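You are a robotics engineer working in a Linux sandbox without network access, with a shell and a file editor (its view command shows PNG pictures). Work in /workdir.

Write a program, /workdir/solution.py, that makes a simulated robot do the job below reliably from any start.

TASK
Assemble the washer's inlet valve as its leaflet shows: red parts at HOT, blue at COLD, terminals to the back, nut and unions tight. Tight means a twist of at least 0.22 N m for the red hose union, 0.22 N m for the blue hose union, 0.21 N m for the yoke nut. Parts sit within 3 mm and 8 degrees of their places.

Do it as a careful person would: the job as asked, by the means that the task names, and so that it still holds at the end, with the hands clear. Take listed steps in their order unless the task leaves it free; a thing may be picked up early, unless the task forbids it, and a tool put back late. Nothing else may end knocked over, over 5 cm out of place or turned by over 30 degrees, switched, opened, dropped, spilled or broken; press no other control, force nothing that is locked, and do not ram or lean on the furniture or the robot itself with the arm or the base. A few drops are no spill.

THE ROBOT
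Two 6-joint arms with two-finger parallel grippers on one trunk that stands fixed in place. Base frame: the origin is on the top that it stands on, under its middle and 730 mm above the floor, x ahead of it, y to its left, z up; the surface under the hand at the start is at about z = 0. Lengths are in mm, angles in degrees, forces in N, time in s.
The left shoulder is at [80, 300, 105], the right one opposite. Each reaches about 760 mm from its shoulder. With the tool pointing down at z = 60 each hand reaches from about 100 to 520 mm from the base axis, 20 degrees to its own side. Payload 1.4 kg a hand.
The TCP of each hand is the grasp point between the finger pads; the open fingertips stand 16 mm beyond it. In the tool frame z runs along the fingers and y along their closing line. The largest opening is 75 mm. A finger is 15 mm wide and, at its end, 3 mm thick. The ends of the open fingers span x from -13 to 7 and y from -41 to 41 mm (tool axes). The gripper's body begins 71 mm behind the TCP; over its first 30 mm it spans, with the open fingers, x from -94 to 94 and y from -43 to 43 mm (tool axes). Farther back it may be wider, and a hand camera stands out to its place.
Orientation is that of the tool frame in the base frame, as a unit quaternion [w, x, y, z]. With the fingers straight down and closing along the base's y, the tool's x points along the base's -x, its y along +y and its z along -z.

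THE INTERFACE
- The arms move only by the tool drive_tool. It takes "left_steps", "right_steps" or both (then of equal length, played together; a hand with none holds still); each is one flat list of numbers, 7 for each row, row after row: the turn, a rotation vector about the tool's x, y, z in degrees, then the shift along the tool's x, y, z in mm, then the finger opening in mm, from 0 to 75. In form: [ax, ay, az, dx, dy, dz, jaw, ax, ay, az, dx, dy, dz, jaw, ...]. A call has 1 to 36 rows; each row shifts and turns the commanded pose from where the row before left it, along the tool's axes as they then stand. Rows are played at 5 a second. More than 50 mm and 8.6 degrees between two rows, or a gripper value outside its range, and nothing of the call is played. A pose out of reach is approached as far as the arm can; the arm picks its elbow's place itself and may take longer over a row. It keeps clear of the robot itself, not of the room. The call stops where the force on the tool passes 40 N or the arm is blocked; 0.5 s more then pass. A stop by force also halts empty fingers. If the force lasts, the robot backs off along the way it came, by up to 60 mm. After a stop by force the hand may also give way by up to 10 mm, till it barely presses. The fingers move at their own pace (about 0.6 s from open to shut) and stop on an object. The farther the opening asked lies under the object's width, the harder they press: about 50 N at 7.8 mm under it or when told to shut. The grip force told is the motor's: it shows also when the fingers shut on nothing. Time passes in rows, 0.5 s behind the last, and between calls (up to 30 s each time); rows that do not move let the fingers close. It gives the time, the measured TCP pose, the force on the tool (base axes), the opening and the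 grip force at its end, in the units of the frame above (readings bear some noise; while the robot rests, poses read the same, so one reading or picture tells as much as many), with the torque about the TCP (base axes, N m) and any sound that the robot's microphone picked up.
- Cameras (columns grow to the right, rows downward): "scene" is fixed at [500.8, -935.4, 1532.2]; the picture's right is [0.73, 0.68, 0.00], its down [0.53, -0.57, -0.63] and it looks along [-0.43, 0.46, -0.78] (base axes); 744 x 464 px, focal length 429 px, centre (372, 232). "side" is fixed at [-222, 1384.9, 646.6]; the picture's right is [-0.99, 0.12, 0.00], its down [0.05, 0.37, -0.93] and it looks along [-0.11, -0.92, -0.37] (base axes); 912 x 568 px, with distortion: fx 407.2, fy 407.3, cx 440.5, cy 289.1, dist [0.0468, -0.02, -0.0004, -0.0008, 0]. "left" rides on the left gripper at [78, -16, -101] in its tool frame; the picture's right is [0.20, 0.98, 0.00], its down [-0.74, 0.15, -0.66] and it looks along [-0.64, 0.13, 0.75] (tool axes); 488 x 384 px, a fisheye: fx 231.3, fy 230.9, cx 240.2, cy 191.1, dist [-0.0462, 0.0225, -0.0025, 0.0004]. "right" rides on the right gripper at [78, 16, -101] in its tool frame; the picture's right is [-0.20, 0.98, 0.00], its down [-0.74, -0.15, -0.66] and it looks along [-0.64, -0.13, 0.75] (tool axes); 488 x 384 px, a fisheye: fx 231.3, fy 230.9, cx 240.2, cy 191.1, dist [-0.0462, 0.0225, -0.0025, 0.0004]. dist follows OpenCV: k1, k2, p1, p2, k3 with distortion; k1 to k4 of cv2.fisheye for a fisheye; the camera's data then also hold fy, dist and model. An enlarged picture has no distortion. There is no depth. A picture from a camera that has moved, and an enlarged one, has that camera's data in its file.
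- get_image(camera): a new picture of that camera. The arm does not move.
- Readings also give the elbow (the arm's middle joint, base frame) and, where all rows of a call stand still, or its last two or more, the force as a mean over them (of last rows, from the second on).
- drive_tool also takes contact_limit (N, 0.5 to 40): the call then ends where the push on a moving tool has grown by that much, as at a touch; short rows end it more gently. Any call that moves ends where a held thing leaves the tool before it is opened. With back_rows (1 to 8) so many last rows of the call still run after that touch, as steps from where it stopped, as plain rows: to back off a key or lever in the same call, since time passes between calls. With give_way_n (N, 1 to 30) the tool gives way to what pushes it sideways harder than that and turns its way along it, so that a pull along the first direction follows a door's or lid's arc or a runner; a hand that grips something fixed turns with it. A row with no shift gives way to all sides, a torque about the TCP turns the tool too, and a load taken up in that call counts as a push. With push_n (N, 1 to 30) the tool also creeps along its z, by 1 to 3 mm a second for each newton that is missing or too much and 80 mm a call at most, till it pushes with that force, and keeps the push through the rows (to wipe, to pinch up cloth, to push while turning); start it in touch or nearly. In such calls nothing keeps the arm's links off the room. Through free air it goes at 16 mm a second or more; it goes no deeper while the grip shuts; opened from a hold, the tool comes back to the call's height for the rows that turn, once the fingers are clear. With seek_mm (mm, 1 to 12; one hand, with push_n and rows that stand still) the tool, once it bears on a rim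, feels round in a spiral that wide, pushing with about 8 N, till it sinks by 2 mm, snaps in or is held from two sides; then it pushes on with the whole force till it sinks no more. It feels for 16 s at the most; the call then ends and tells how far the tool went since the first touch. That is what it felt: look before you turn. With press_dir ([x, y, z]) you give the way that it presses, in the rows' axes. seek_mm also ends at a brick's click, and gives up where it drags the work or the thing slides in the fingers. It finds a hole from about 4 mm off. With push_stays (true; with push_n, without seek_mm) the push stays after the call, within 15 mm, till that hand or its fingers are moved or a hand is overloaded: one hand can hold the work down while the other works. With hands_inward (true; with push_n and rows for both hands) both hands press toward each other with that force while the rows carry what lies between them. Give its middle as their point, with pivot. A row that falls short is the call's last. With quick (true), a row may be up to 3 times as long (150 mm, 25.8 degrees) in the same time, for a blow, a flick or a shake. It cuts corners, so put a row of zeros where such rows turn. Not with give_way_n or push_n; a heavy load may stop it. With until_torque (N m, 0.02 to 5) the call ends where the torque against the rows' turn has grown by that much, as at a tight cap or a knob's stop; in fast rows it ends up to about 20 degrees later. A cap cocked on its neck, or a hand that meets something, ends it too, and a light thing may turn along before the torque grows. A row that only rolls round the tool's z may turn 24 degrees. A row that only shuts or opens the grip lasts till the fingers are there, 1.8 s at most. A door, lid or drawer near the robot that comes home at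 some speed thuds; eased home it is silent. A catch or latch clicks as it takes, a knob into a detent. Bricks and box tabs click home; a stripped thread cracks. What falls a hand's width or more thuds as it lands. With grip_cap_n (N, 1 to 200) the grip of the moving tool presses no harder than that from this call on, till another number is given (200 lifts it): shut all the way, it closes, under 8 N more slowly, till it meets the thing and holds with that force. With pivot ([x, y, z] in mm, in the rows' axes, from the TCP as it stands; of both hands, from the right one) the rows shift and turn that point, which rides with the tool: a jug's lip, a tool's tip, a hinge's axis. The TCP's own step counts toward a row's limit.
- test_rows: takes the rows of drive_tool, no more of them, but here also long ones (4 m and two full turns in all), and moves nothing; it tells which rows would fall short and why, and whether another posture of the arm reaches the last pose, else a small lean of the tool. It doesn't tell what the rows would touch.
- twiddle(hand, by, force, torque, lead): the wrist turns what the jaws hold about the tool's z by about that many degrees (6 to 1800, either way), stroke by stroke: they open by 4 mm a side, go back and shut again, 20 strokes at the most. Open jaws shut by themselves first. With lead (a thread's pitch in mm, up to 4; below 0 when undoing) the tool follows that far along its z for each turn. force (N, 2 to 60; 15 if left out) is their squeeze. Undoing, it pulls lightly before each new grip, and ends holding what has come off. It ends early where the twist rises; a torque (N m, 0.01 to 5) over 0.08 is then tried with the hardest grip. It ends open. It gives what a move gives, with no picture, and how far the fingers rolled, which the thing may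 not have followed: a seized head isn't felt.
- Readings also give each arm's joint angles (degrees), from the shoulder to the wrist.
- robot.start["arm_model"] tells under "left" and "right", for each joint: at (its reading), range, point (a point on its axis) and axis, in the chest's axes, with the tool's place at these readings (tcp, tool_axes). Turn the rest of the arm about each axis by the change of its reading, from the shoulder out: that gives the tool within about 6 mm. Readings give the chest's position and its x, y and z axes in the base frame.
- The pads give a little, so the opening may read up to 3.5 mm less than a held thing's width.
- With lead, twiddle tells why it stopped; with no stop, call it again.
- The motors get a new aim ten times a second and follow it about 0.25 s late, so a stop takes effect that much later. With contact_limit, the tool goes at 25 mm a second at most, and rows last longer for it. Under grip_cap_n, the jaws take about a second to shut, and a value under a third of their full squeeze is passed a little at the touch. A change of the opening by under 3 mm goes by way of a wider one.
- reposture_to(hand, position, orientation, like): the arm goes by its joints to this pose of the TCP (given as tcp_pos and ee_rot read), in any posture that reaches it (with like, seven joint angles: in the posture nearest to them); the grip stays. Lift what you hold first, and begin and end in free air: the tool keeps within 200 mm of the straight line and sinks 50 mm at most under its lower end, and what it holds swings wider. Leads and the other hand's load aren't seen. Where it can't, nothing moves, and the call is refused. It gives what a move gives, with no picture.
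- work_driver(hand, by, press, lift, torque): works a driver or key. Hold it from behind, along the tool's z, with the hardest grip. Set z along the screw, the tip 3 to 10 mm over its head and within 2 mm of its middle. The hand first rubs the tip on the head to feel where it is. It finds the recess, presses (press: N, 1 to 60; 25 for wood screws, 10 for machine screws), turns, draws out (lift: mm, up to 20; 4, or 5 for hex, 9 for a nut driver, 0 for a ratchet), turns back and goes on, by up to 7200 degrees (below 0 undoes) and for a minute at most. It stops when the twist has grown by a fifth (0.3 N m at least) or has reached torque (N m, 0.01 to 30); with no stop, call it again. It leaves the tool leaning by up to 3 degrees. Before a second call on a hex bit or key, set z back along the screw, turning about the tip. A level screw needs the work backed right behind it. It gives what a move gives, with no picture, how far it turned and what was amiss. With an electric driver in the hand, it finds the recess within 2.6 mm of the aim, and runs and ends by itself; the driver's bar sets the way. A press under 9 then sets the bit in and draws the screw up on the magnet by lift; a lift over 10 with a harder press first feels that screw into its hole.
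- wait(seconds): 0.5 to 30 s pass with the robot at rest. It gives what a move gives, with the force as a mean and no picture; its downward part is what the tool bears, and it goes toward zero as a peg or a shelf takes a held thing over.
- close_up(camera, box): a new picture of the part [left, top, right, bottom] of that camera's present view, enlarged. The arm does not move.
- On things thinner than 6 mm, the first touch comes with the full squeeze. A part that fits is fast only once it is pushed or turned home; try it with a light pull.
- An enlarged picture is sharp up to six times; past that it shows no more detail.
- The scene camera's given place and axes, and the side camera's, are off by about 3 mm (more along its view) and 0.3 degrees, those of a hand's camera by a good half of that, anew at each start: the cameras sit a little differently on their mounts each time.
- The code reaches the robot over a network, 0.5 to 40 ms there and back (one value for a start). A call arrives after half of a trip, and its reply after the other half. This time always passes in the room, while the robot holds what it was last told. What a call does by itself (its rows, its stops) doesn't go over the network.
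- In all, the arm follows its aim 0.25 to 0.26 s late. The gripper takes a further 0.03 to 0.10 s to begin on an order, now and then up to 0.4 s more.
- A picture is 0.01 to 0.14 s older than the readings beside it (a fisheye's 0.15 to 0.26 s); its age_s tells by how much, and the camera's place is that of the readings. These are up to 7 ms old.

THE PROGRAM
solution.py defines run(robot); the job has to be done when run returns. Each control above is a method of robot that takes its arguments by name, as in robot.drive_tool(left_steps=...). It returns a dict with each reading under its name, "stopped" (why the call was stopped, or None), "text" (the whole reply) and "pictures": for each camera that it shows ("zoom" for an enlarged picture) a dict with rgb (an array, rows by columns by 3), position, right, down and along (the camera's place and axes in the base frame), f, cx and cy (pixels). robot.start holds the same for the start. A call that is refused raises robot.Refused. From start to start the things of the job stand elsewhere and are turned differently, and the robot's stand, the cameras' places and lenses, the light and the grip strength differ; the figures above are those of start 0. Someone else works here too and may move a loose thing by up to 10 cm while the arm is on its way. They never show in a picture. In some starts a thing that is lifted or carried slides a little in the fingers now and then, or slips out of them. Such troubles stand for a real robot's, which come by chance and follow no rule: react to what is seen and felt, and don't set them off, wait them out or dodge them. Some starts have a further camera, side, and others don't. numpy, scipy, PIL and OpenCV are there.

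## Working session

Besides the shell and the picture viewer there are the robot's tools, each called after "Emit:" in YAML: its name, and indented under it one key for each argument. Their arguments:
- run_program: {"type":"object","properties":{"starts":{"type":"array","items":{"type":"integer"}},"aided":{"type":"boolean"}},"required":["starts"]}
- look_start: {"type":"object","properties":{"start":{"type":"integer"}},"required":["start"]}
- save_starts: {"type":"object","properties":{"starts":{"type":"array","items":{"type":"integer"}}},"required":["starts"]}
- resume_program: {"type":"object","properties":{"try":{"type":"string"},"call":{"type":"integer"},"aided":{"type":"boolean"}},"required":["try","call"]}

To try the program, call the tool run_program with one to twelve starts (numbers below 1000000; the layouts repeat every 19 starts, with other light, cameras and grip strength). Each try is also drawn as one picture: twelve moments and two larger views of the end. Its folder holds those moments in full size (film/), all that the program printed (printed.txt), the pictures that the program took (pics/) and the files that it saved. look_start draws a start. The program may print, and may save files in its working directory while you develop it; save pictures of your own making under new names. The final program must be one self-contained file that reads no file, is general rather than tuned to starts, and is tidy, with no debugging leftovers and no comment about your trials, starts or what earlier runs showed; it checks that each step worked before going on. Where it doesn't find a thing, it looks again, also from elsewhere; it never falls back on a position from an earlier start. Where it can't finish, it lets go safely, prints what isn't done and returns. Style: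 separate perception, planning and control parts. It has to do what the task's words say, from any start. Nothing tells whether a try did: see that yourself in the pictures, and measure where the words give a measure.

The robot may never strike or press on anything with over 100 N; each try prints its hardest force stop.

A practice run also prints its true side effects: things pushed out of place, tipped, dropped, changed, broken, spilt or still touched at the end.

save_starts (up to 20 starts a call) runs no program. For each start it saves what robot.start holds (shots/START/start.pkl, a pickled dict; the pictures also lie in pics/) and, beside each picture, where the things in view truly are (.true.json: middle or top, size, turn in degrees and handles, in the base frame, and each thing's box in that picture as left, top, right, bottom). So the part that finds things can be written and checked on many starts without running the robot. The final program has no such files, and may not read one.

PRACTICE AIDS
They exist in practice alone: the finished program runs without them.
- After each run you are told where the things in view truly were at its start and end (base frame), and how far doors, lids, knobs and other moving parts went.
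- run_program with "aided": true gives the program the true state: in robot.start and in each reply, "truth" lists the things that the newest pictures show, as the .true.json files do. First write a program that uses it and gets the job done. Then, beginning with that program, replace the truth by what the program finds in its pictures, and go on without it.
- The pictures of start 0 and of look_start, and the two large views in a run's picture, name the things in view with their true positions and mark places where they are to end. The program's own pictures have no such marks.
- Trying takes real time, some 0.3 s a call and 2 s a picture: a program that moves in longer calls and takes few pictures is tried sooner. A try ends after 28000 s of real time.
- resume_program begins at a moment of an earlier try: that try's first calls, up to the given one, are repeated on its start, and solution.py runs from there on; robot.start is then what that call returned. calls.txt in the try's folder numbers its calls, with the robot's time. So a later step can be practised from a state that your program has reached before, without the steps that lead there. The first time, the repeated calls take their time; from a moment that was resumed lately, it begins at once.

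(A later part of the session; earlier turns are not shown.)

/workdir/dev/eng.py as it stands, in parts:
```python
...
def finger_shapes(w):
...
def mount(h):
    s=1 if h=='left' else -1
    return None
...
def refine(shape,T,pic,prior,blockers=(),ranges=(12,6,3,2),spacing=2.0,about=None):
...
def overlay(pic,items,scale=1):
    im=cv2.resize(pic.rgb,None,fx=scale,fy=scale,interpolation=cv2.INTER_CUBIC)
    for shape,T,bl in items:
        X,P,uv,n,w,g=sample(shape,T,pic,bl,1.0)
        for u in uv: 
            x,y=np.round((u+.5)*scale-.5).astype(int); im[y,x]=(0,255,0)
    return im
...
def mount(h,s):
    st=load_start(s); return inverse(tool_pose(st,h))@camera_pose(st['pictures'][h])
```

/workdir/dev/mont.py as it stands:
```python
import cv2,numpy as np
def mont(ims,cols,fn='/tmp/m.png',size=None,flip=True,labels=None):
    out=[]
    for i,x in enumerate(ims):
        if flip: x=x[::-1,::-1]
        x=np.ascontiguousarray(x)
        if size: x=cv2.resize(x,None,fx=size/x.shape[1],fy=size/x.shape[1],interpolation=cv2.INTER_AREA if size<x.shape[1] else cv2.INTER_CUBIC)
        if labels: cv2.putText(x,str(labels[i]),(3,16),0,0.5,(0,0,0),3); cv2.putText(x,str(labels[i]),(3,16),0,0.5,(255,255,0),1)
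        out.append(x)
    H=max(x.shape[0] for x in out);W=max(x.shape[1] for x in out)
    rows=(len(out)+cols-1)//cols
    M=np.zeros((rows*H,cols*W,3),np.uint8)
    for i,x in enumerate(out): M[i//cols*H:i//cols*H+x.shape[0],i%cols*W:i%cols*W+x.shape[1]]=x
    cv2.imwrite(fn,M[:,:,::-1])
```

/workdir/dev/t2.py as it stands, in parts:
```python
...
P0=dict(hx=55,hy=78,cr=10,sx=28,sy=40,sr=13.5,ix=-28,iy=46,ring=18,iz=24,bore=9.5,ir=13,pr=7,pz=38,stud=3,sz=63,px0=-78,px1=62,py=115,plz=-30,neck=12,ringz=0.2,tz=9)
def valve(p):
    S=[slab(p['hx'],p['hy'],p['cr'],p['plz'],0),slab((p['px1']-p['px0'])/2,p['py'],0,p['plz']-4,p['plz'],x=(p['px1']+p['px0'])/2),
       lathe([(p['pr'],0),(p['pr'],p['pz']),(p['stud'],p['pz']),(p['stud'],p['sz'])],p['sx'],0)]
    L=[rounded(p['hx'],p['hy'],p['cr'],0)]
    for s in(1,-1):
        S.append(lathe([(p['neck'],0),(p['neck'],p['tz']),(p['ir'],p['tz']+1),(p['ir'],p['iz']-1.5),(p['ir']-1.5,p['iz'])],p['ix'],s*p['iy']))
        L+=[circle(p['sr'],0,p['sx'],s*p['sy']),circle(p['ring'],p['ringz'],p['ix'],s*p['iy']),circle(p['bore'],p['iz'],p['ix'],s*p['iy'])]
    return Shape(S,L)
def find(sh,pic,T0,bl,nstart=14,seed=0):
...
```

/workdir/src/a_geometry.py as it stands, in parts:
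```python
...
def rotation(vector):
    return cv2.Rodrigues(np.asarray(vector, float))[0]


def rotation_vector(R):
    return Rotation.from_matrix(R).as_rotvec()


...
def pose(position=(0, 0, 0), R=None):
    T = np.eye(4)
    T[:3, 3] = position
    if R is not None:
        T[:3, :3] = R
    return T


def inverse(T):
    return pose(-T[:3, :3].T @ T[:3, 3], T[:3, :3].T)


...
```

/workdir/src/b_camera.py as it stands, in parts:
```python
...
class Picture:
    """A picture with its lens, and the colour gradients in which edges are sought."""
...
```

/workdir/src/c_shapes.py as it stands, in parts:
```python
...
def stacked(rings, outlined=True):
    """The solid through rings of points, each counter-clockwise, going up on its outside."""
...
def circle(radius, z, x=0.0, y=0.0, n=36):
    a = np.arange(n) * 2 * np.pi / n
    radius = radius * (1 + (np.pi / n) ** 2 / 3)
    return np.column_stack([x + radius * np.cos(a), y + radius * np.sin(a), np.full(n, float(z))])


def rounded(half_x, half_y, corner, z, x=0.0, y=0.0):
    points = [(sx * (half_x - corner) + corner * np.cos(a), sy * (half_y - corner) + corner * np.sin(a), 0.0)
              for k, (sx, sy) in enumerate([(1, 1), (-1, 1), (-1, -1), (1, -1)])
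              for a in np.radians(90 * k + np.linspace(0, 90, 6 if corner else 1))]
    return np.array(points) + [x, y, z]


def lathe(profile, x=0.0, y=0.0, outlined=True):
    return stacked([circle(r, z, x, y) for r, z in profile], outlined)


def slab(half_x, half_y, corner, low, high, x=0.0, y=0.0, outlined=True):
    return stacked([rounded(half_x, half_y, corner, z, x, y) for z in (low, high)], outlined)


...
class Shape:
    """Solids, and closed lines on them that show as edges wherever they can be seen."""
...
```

View /tmp/m.png

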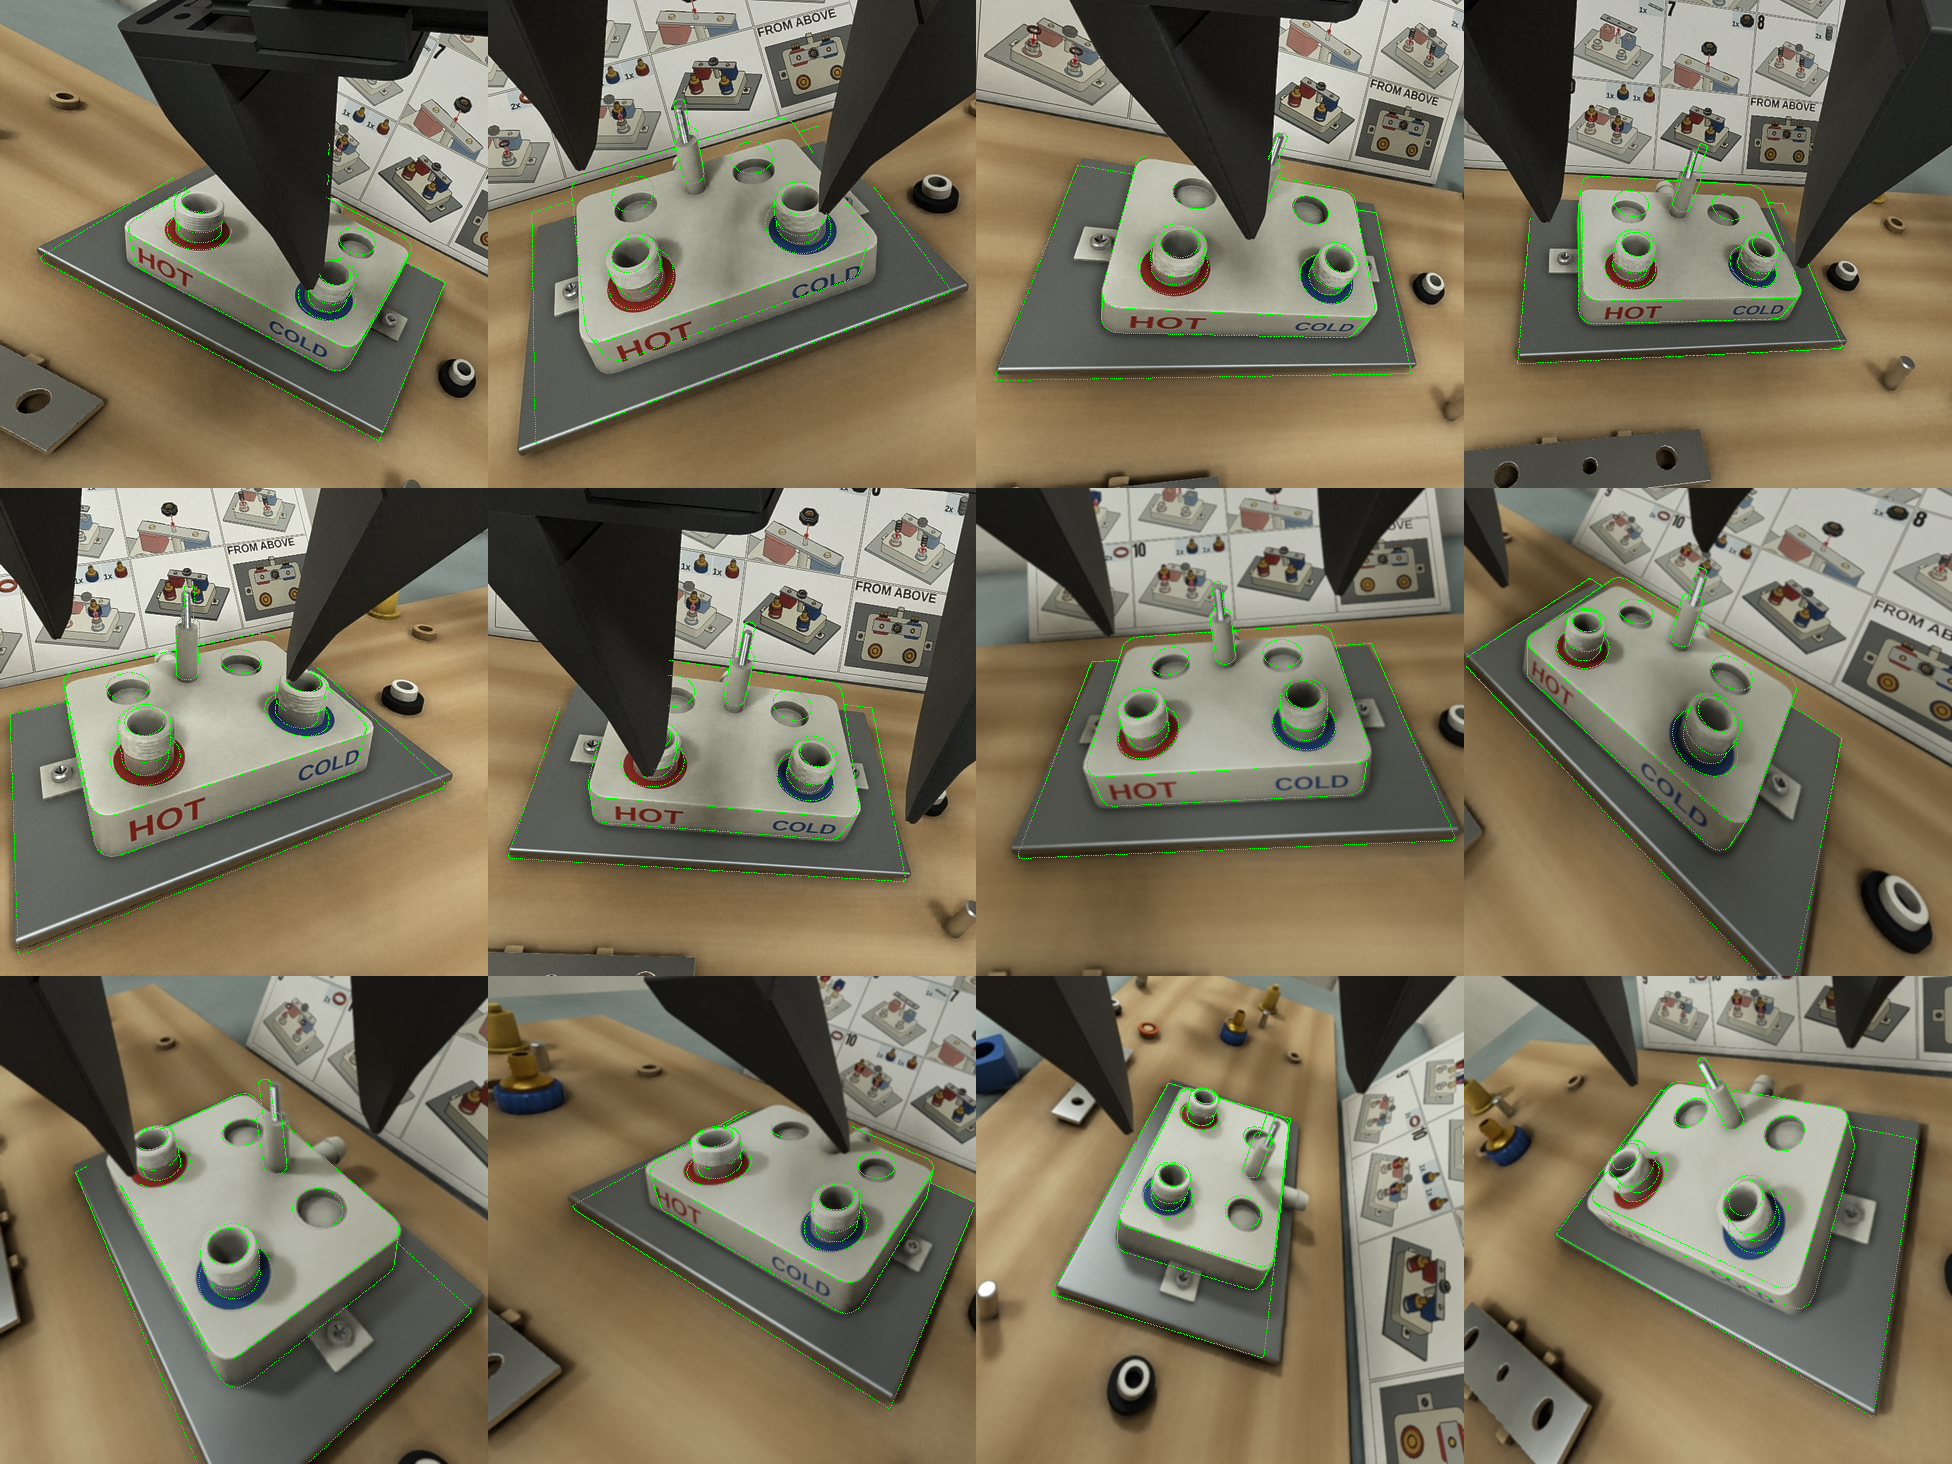

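```bash
cd /workdir/dev && cat > bundle.py <<'EOF'
from eng import *
from scipy.spatial import cKDTree
def allpts(sh): return np.vstack([s.vertices for s in sh.solids]+[l[:,0] for l in sh.lines])
def allsegs(sh):
    o=0;E=[]
    for s in sh.solids: E.append(s.edges+o);o+=len(s.vertices)
    for l in sh.lines:
        n=len(l);E.append(np.c_[np.arange(n),(np.arange(n)+1)%n]+o);o+=n
    return np.vstack(E)
def locate(sh,X):
    V=allpts(sh);E=allsegs(sh);A=V[E[:,0]];D=V[E[:,1]]-A;l2=(D*D).sum(1)+1e-12
    out=[];ts=[]
    for i in range(0,len(X),200):
        x=X[i:i+200]
        t=np.clip((x@D.T-(A*D).sum(1))/l2,0,1)
        d2=(x*x).sum(1)[:,None]-2*(x@A.T+t*(x@D.T))+(A*A).sum(1)+2*t*(A*D).sum(1)+t*t*l2
        k=d2.argmin(1);out.append(k);ts.append(t[np.arange(len(x)),k])
    k=np.concatenate(out);return E[k],np.concatenate(ts)
def bundle(make,p,free,views,sched,prior=np.r_[[15]*3,[0.08]*3],spacing=2.0,verbose=True):
    """views: list of dict(pic,T,bl)"""
    p=dict(p)
    for rg in sched:
        sh=make(p);V=allpts(sh)
        dV=np.stack([(allpts(make({**p,k:p[k]+0.01}))-V)/0.01 for k in free],-1)
        H=np.eye(len(free))*0.5;b=np.zeros(len(free));scs=[];rs=[]
        for v in views:
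            v['T'],sc,I=refine(sh,v['T'],v['pic'],prior,v['bl'],rg,spacing);v['sc']=sc;scs.append(sc)
            if I is None: continue
            E,t=locate(sh,I['X']);dX=dV[E[:,0]]*(1-t)[:,None,None]+dV[E[:,1]]*t[:,None,None]
            Jp=np.einsum('ni,nik->nk',I['g']@v['T'][:3,:3],dX);J=I['J'];W=I['W'];r=I['res']
            Hxx=(J.T*W)@J+np.diag(1/prior**2)*0.3;Hxp=(J.T*W)@Jp
            H+=(Jp.T*W)@Jp-Hxp.T@np.linalg.solve(Hxx,Hxp);b+=(Jp.T*W)@r-Hxp.T@np.linalg.solve(Hxx,(J.T*W)@r)
            rs.append(np.sqrt((W*r*r).sum()/W.sum()))
        d=np.linalg.solve(H,b)
        for k,x in zip(free,d): p[k]+=float(x)*1.3
        if verbose: print(rg,'score %.3f rms %.2f'%(np.mean(scs),np.mean(rs)),'maxstep %.2f'%np.abs(d).max())
    print({k:round(v,2) for k,v in p.items()})
    print('sd',{k:round(float(s),2) for k,s in zip(free,np.sqrt(np.diag(np.linalg.inv(H))))})
    return p
EOF
cat > t3.py <<'EOF'
from bundle import *
from t2 import valve,P0,find
out=pickle.load(open('/tmp/vfit.pkl','rb'))
views=[]
for e,T,Tb,sc in out:
    pic=Picture(e['zooms'][0]); Tc=pic.read_pose
    T=inverse(Tc)@(pose([417,25.5,44],rotation(np.radians([2.3,-2,-2.2]))) if e['h']=='left' else pose([415,20.5,49],rotation(np.radians([1.6,-1.5,-0.3]))))
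    views.append(dict(pic=pic,T=T,bl=[(finger_shapes(75),Tb)],e=e))
p=dict(P0,px0=-78,px1=66,hx=54,sx=27,ix=-27,plz=-28)
free=[k for k in p if k not in('py',)]
p=bundle(valve,p,free,views,[(12,)]*5+[(8,)]*5+[(5,)]*5)
sh=valve(p)
for v in views: v['T']=find(sh,v['pic'],v['T'],v['bl'])[0]
p=bundle(valve,p,free,views,[(6,)]*5+[(4,)]*5+[(2,)]*5)
sh=valve(p)
for v in views:
    W=v['pic'].read_pose@v['T'];print(v['e']['h'],round(v['sc'],2),np.round(W[:3,3],1),np.round(np.degrees(rotation_vector(W[:3,:3])),1))
mont([overlay(v['pic'],[(sh,v['T'],v['bl'])],2) for v in (views[1],views[2],views[14],views[17])],2)
pickle.dump((p,[(v['e'],v['T']) for v in views]),open('/tmp/vfit2.pkl','wb'))
EOF
time python3 t3.py
```

```text
(12,) score 0.573 rms 1.93 maxstep 3.60
(12,) score 0.668 rms 1.47 maxstep 2.22
(12,) score 0.757 rms 1.18 maxstep 1.50
(12,) score 0.780 rms 0.92 maxstep 0.53
(12,) score 0.783 rms 0.88 maxstep 0.14
(8,) score 0.746 rms 0.74 maxstep 0.42
(8,) score 0.751 rms 0.72 maxstep 0.61
(8,) score 0.752 rms 0.72 maxstep 1.07
(8,) score 0.753 rms 0.72 maxstep 1.38
(8,) score 0.755 rms 0.71 maxstep 0.41
(5,) score 0.697 rms 0.64 maxstep 0.35
(5,) score 0.717 rms 0.61 maxstep 0.16
(5,) score 0.722 rms 0.59 maxstep 0.16
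(5,) score 0.723 rms 0.59 maxstep 0.11
(5,) score 0.724 rms 0.59 maxstep 0.13
{'hx': 56.63, 'hy': 78.68, 'cr': 9.96, 'sx': 30.29, 'sy': 40.47, 'sr': 13.77, 'ix': -30.4, 'iy': 45.48, 'ring': 18.08, 'iz': 22.36, 'bore': 9.37, 'ir': 12.82, 'pr': 6.77, 'pz': 38.01, 'stud': 1.9, 'sz': 61.96, 'px0': -74.12, 'px1': 74.78, 'py': 115, 'plz': -25.73, 'neck': 11.25, 'ringz': 0.73, 'tz': 0.35}
sd {'hx': 0.03, 'hy': 0.03, 'cr': 0.1, 'sx': 0.05, 'sy': 0.05, 'sr': 0.04, 'ix': 0.04, 'iy': 0.02, 'ring': 0.03, 'iz': 0.06, 'bore': 0.03, 'ir': 0.03, 'pr': 0.05, 'pz': 0.21, 'stud': 0.05, 'sz': 0.22, 'px0': 0.04, 'px1': 0.07, 'plz': 0.04, 'neck': 0.19, 'ringz': 0.07, 'tz': 0.08}
(6,) score 0.753 rms 0.59 maxstep 0.13
(6,) score 0.751 rms 0.59 maxstep 0.03
(6,) score 0.749 rms 0.60 maxstep 0.03
(6,) score 0.748 rms 0.60 maxstep 0.02
(6,) score 0.748 rms 0.60 maxstep 0.01
(4,) score 0.752 rms 0.47 maxstep 0.19
(4,) score 0.762 rms 0.44 maxstep 0.21
(4,) score 0.767 rms 0.43 maxstep 0.09
(4,) score 0.768 rms 0.43 maxstep 0.06
(4,) score 0.768 rms 0.43 maxstep 0.05
(2,) score 0.694 rms 0.39 maxstep 0.17
(2,) score 0.698 rms 0.38 maxstep 0.11
(2,) score 0.700 rms 0.38 maxstep 0.05
(2,) score 0.700 rms 0.38 maxstep 0.02
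(2,) score 0.700 rms 0.38 maxstep 0.01
{'hx': 56.69, 'hy': 78.82, 'cr': 10.07, 'sx': 30.35, 'sy': 40.51, 'sr': 13.82, 'ix': -30.36, 'iy': 45.56, 'ring': 18.13, 'iz': 22.83, 'bore': 9.53, 'ir': 13.03, 'pr': 6.79, 'pz': 37.98, 'stud': 2.85, 'sz': 61.08, 'px0': -74.1, 'px1': 74.38, 'py': 115, 'plz': -25.67, 'neck': 11.31, 'ringz': 0.66, 'tz': 0.63}
sd {'hx': 0.03, 'hy': 0.03, 'cr': 0.1, 'sx': 0.05, 'sy': 0.05, 'sr': 0.04, 'ix': 0.05, 'iy': 0.02, 'ring': 0.03, 'iz': 0.06, 'bore': 0.03, 'ir': 0.03, 'pr': 0.05, 'pz': 0.2, 'stud': 0.06, 'sz': 0.19, 'px0': 0.04, 'px1': 0.07, 'plz': 0.04, 'neck': 0.2, 'ringz': 0.07, 'tz': 0.08}
left 0.78 [426.5  27.2  44.9] [ 2.2  0.8 -1.9]
left 0.81 [422.   28.5  44.5] [ 3.   1.2 -2.1]
left 0.82 [418.6  23.3  41.4] [ 2.2  1.4 -2.1]
left 0.43 [416.6  25.9  43.3] [ 2.4 -6.3 -2.2]
left 0.71 [421.   27.2  39.4] [ 3.3  1.1 -1.6]
left 0.85 [421.4  25.8  41.3] [ 2.3  1.2 -2. ]
left 0.74 [418.8  29.8  43.6] [ 3.3  1.1 -2. ]
left 0.65 [421.4  26.3  37.4] [ 3.3  1.  -1.5]
left 0.85 [418.2  25.1  39.6] [ 2.4  1.4 -2.1]
left 0.82 [421.6  26.9  41.3] [ 2.7  1.1 -1.7]
left 0.74 [418.8  25.4  40.8] [ 2.9  1.3 -2. ]
left 0.65 [416.5  24.7  40.9] [ 2.   1.6 -1.7]
right 0.77 [416.7  18.1  43.8] [ 1.2  2.1 -0.2]
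right 0.71 [416.7  18.3  42.6] [ 1.2  2.5 -0. ]
right 0.59 [415.8  21.6  48.3] [ 2.   2.1 -0.5]
right 0.66 [416.4  20.7  47. ] [ 1.2  2.  -0.3]
right 0.68 [411.8  25.8  48.6] [1.8 2.3 0. ]
right 0.61 [416.1  22.4  51.4] [ 1.8  2.1 -0.6]
right 0.67 [417.7  19.6  43.1] [1.3 2.  0.3]
right 0.74 [416.2  16.5  42.7] [ 1.2  2.3 -0.4]
right 0.67 [414.3  20.8  47.8] [ 1.4  2.5 -0.4]
right 0.59 [414.4  20.8  45.5] [ 1.1  2.9 -0.1]
right 0.63 [412.4  24.4  50.2] [ 2.3  2.3 -0.1]
right 0.63 [414.6  21.8  46.7] [ 1.5  2.4 -0.3]
real	0m37.042s
user	0m55.945s
sys	0m9.625s
```

View /tmp/m.png

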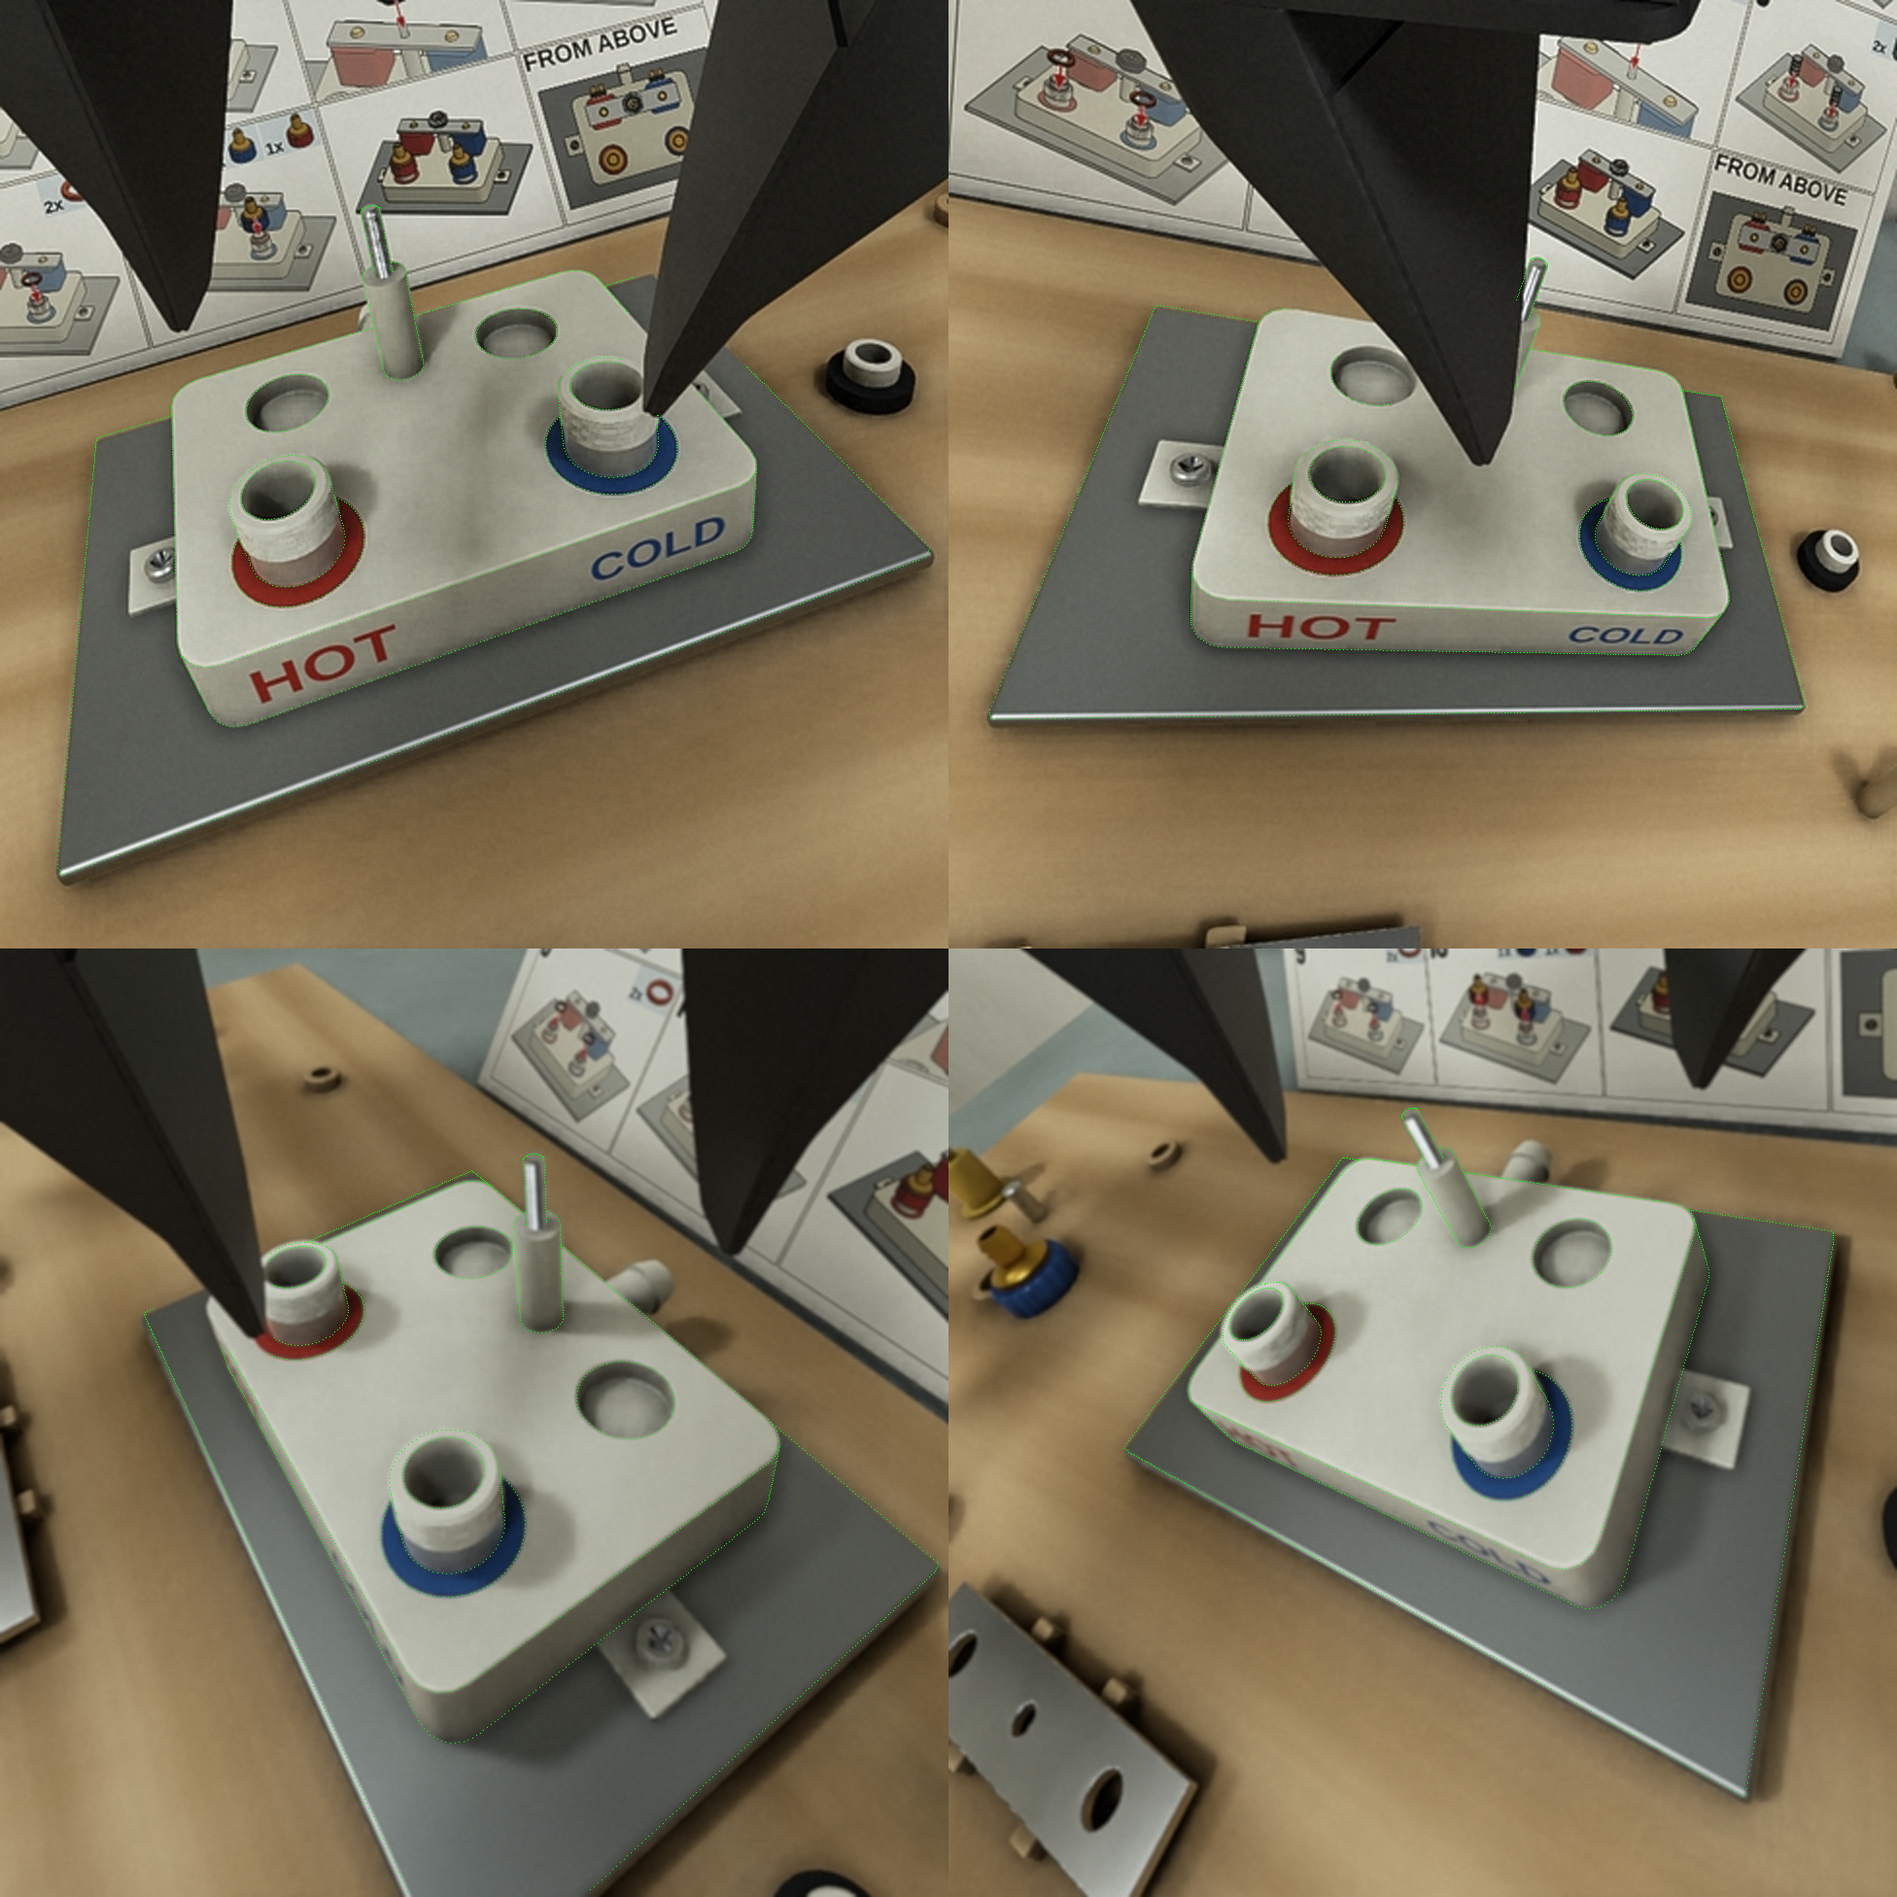

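```bash
cd /workdir/dev && cat > t4.py <<'EOF'
from bundle import *
from t2 import find
p,vs=pickle.load(open('/tmp/vfit2.pkl','rb'))
p={k:v/1.0125 for k,v in p.items()}
p.update(sx=30,sy=40,ix=-30,iy=45,px=74,py=114,pth=5,fil=0.5,ch=1.5,tabz=3,tabx=11,taby=97,tz=8,neck=11.8,plz2=p['plz'])
def valve(p):
    body=stacked([rounded(p['hx'],p['hy'],p['cr'],p['plz'])]+[rounded(p['hx']-d,p['hy']-d,p['cr']-d,z) for d,z in((0,-p['fil']),(p['fil'],0))])
    S=[body,slab(p['px'],p['py'],0,p['plz2']-p['pth'],p['plz2']),
       lathe([(p['pr'],0),(p['pr'],p['pz']),(p['stud'],p['pz']),(p['stud'],p['sz'])],p['sx'],0)]
    L=[]
    for s in(1,-1):
        S.append(lathe([(p['neck'],p['ringz']),(p['neck'],p['tz']),(p['ir'],p['tz']+1),(p['ir'],p['iz']-p['ch']),(p['ir']-p['ch'],p['iz'])],p['ix'],s*p['iy']))
        L+=[circle(p['sr'],0,p['sx'],s*p['sy']),circle(p['ring'],p['ringz'],p['ix'],s*p['iy']),circle(p['bore'],p['iz'],p['ix'],s*p['iy'])]
    return Shape(S,L)
if __name__=='__main__':
    views=[];sh=valve(p)
    for e,T in vs:
        pic=Picture(e['zooms'][0]);T=T.copy();T[:3,3]/=1.0125
        bl=[(finger_shapes(75),inverse(mount(e['h'],8)))]
        T,sc,_=find(sh,pic,T,bl,6)
        if sc>0.55: views.append(dict(pic=pic,T=T,bl=bl,e=e))
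    for e in pickle.load(open('../runs/005_start0/log.pkl','rb')):
        bl=[(finger_shapes(75),inverse(mount(e['h'],0)))]
        pic=Picture(e['zooms'][0]); T,sc,_=find(sh,pic,inverse(pic.read_pose)@pose([419,20,46]),bl,30)
        print(sc)
        if sc>0.55:
            for z in e['zooms']: views.append(dict(pic=Picture(z),T=T,bl=bl,e=e))
    print(len(views))
    free=[k for k in p if k not in('sx','sy','ix','iy','px0','px1','tabz','tabx','taby')]
    p=bundle(valve,p,free,views,[(6,)]*4+[(4,)]*5+[(2,)]*6)
    sh=valve(p)
    mont([overlay(v['pic'],[(sh,v['T'],v['bl'])],2) for v in (views[-2],views[-4],views[-5],views[-6])],2)
    pickle.dump(p,open('/tmp/vp.pkl','wb'))
EOF
time python3 t4.py
```

```text
0.6108337182322386
0.43681825007431535
0.5066252604733915
0.6543003995267949
12
(6,) score 0.740 rms 0.75 maxstep 3.64
(6,) score 0.789 rms 0.57 maxstep 0.35
(6,) score 0.808 rms 0.44 maxstep 0.54
(6,) score 0.809 rms 0.46 maxstep 0.66
(4,) score 0.827 rms 0.35 maxstep 0.25
(4,) score 0.839 rms 0.32 maxstep 0.11
(4,) score 0.833 rms 0.32 maxstep 0.16
(4,) score 0.841 rms 0.31 maxstep 0.18
(4,) score 0.836 rms 0.32 maxstep 0.19
(2,) score 0.796 rms 0.29 maxstep 0.45
(2,) score 0.791 rms 0.29 maxstep 0.07
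(2,) score 0.800 rms 0.28 maxstep 0.05
(2,) score 0.791 rms 0.29 maxstep 0.05
(2,) score 0.800 rms 0.28 maxstep 0.05
(2,) score 0.791 rms 0.29 maxstep 0.05
{'hx': 55.98, 'hy': 77.94, 'cr': 9.87, 'sx': 30, 'sy': 40, 'sr': 13.75, 'ix': -30, 'iy': 45, 'ring': 17.97, 'iz': 22.8, 'bore': 9.63, 'ir': 13.2, 'pr': 6.96, 'pz': 37.4, 'stud': 1.51, 'sz': 61.89, 'px0': -73.19, 'px1': 73.46, 'py': 114.36, 'plz': -25.36, 'neck': 12.36, 'ringz': 0.9, 'tz': 10.53, 'px': 74.09, 'pth': -0.84, 'fil': -0.02, 'ch': 1.8, 'tabz': 3, 'tabx': 11, 'taby': 97, 'plz2': -27.44}
sd {'hx': 0.05, 'hy': 0.05, 'cr': 0.14, 'sr': 0.03, 'ring': 0.02, 'iz': 0.09, 'bore': 0.02, 'ir': 0.03, 'pr': 0.04, 'pz': 0.19, 'stud': 0.06, 'sz': 0.4, 'py': 0.09, 'plz': 0.16, 'neck': 0.03, 'ringz': 0.09, 'tz': 0.12, 'px': 0.07, 'pth': 0.34, 'fil': 0.09, 'ch': 0.1, 'plz2': 0.23}
real	0m13.097s
user	0m17.493s
sys	0m2.127s
```

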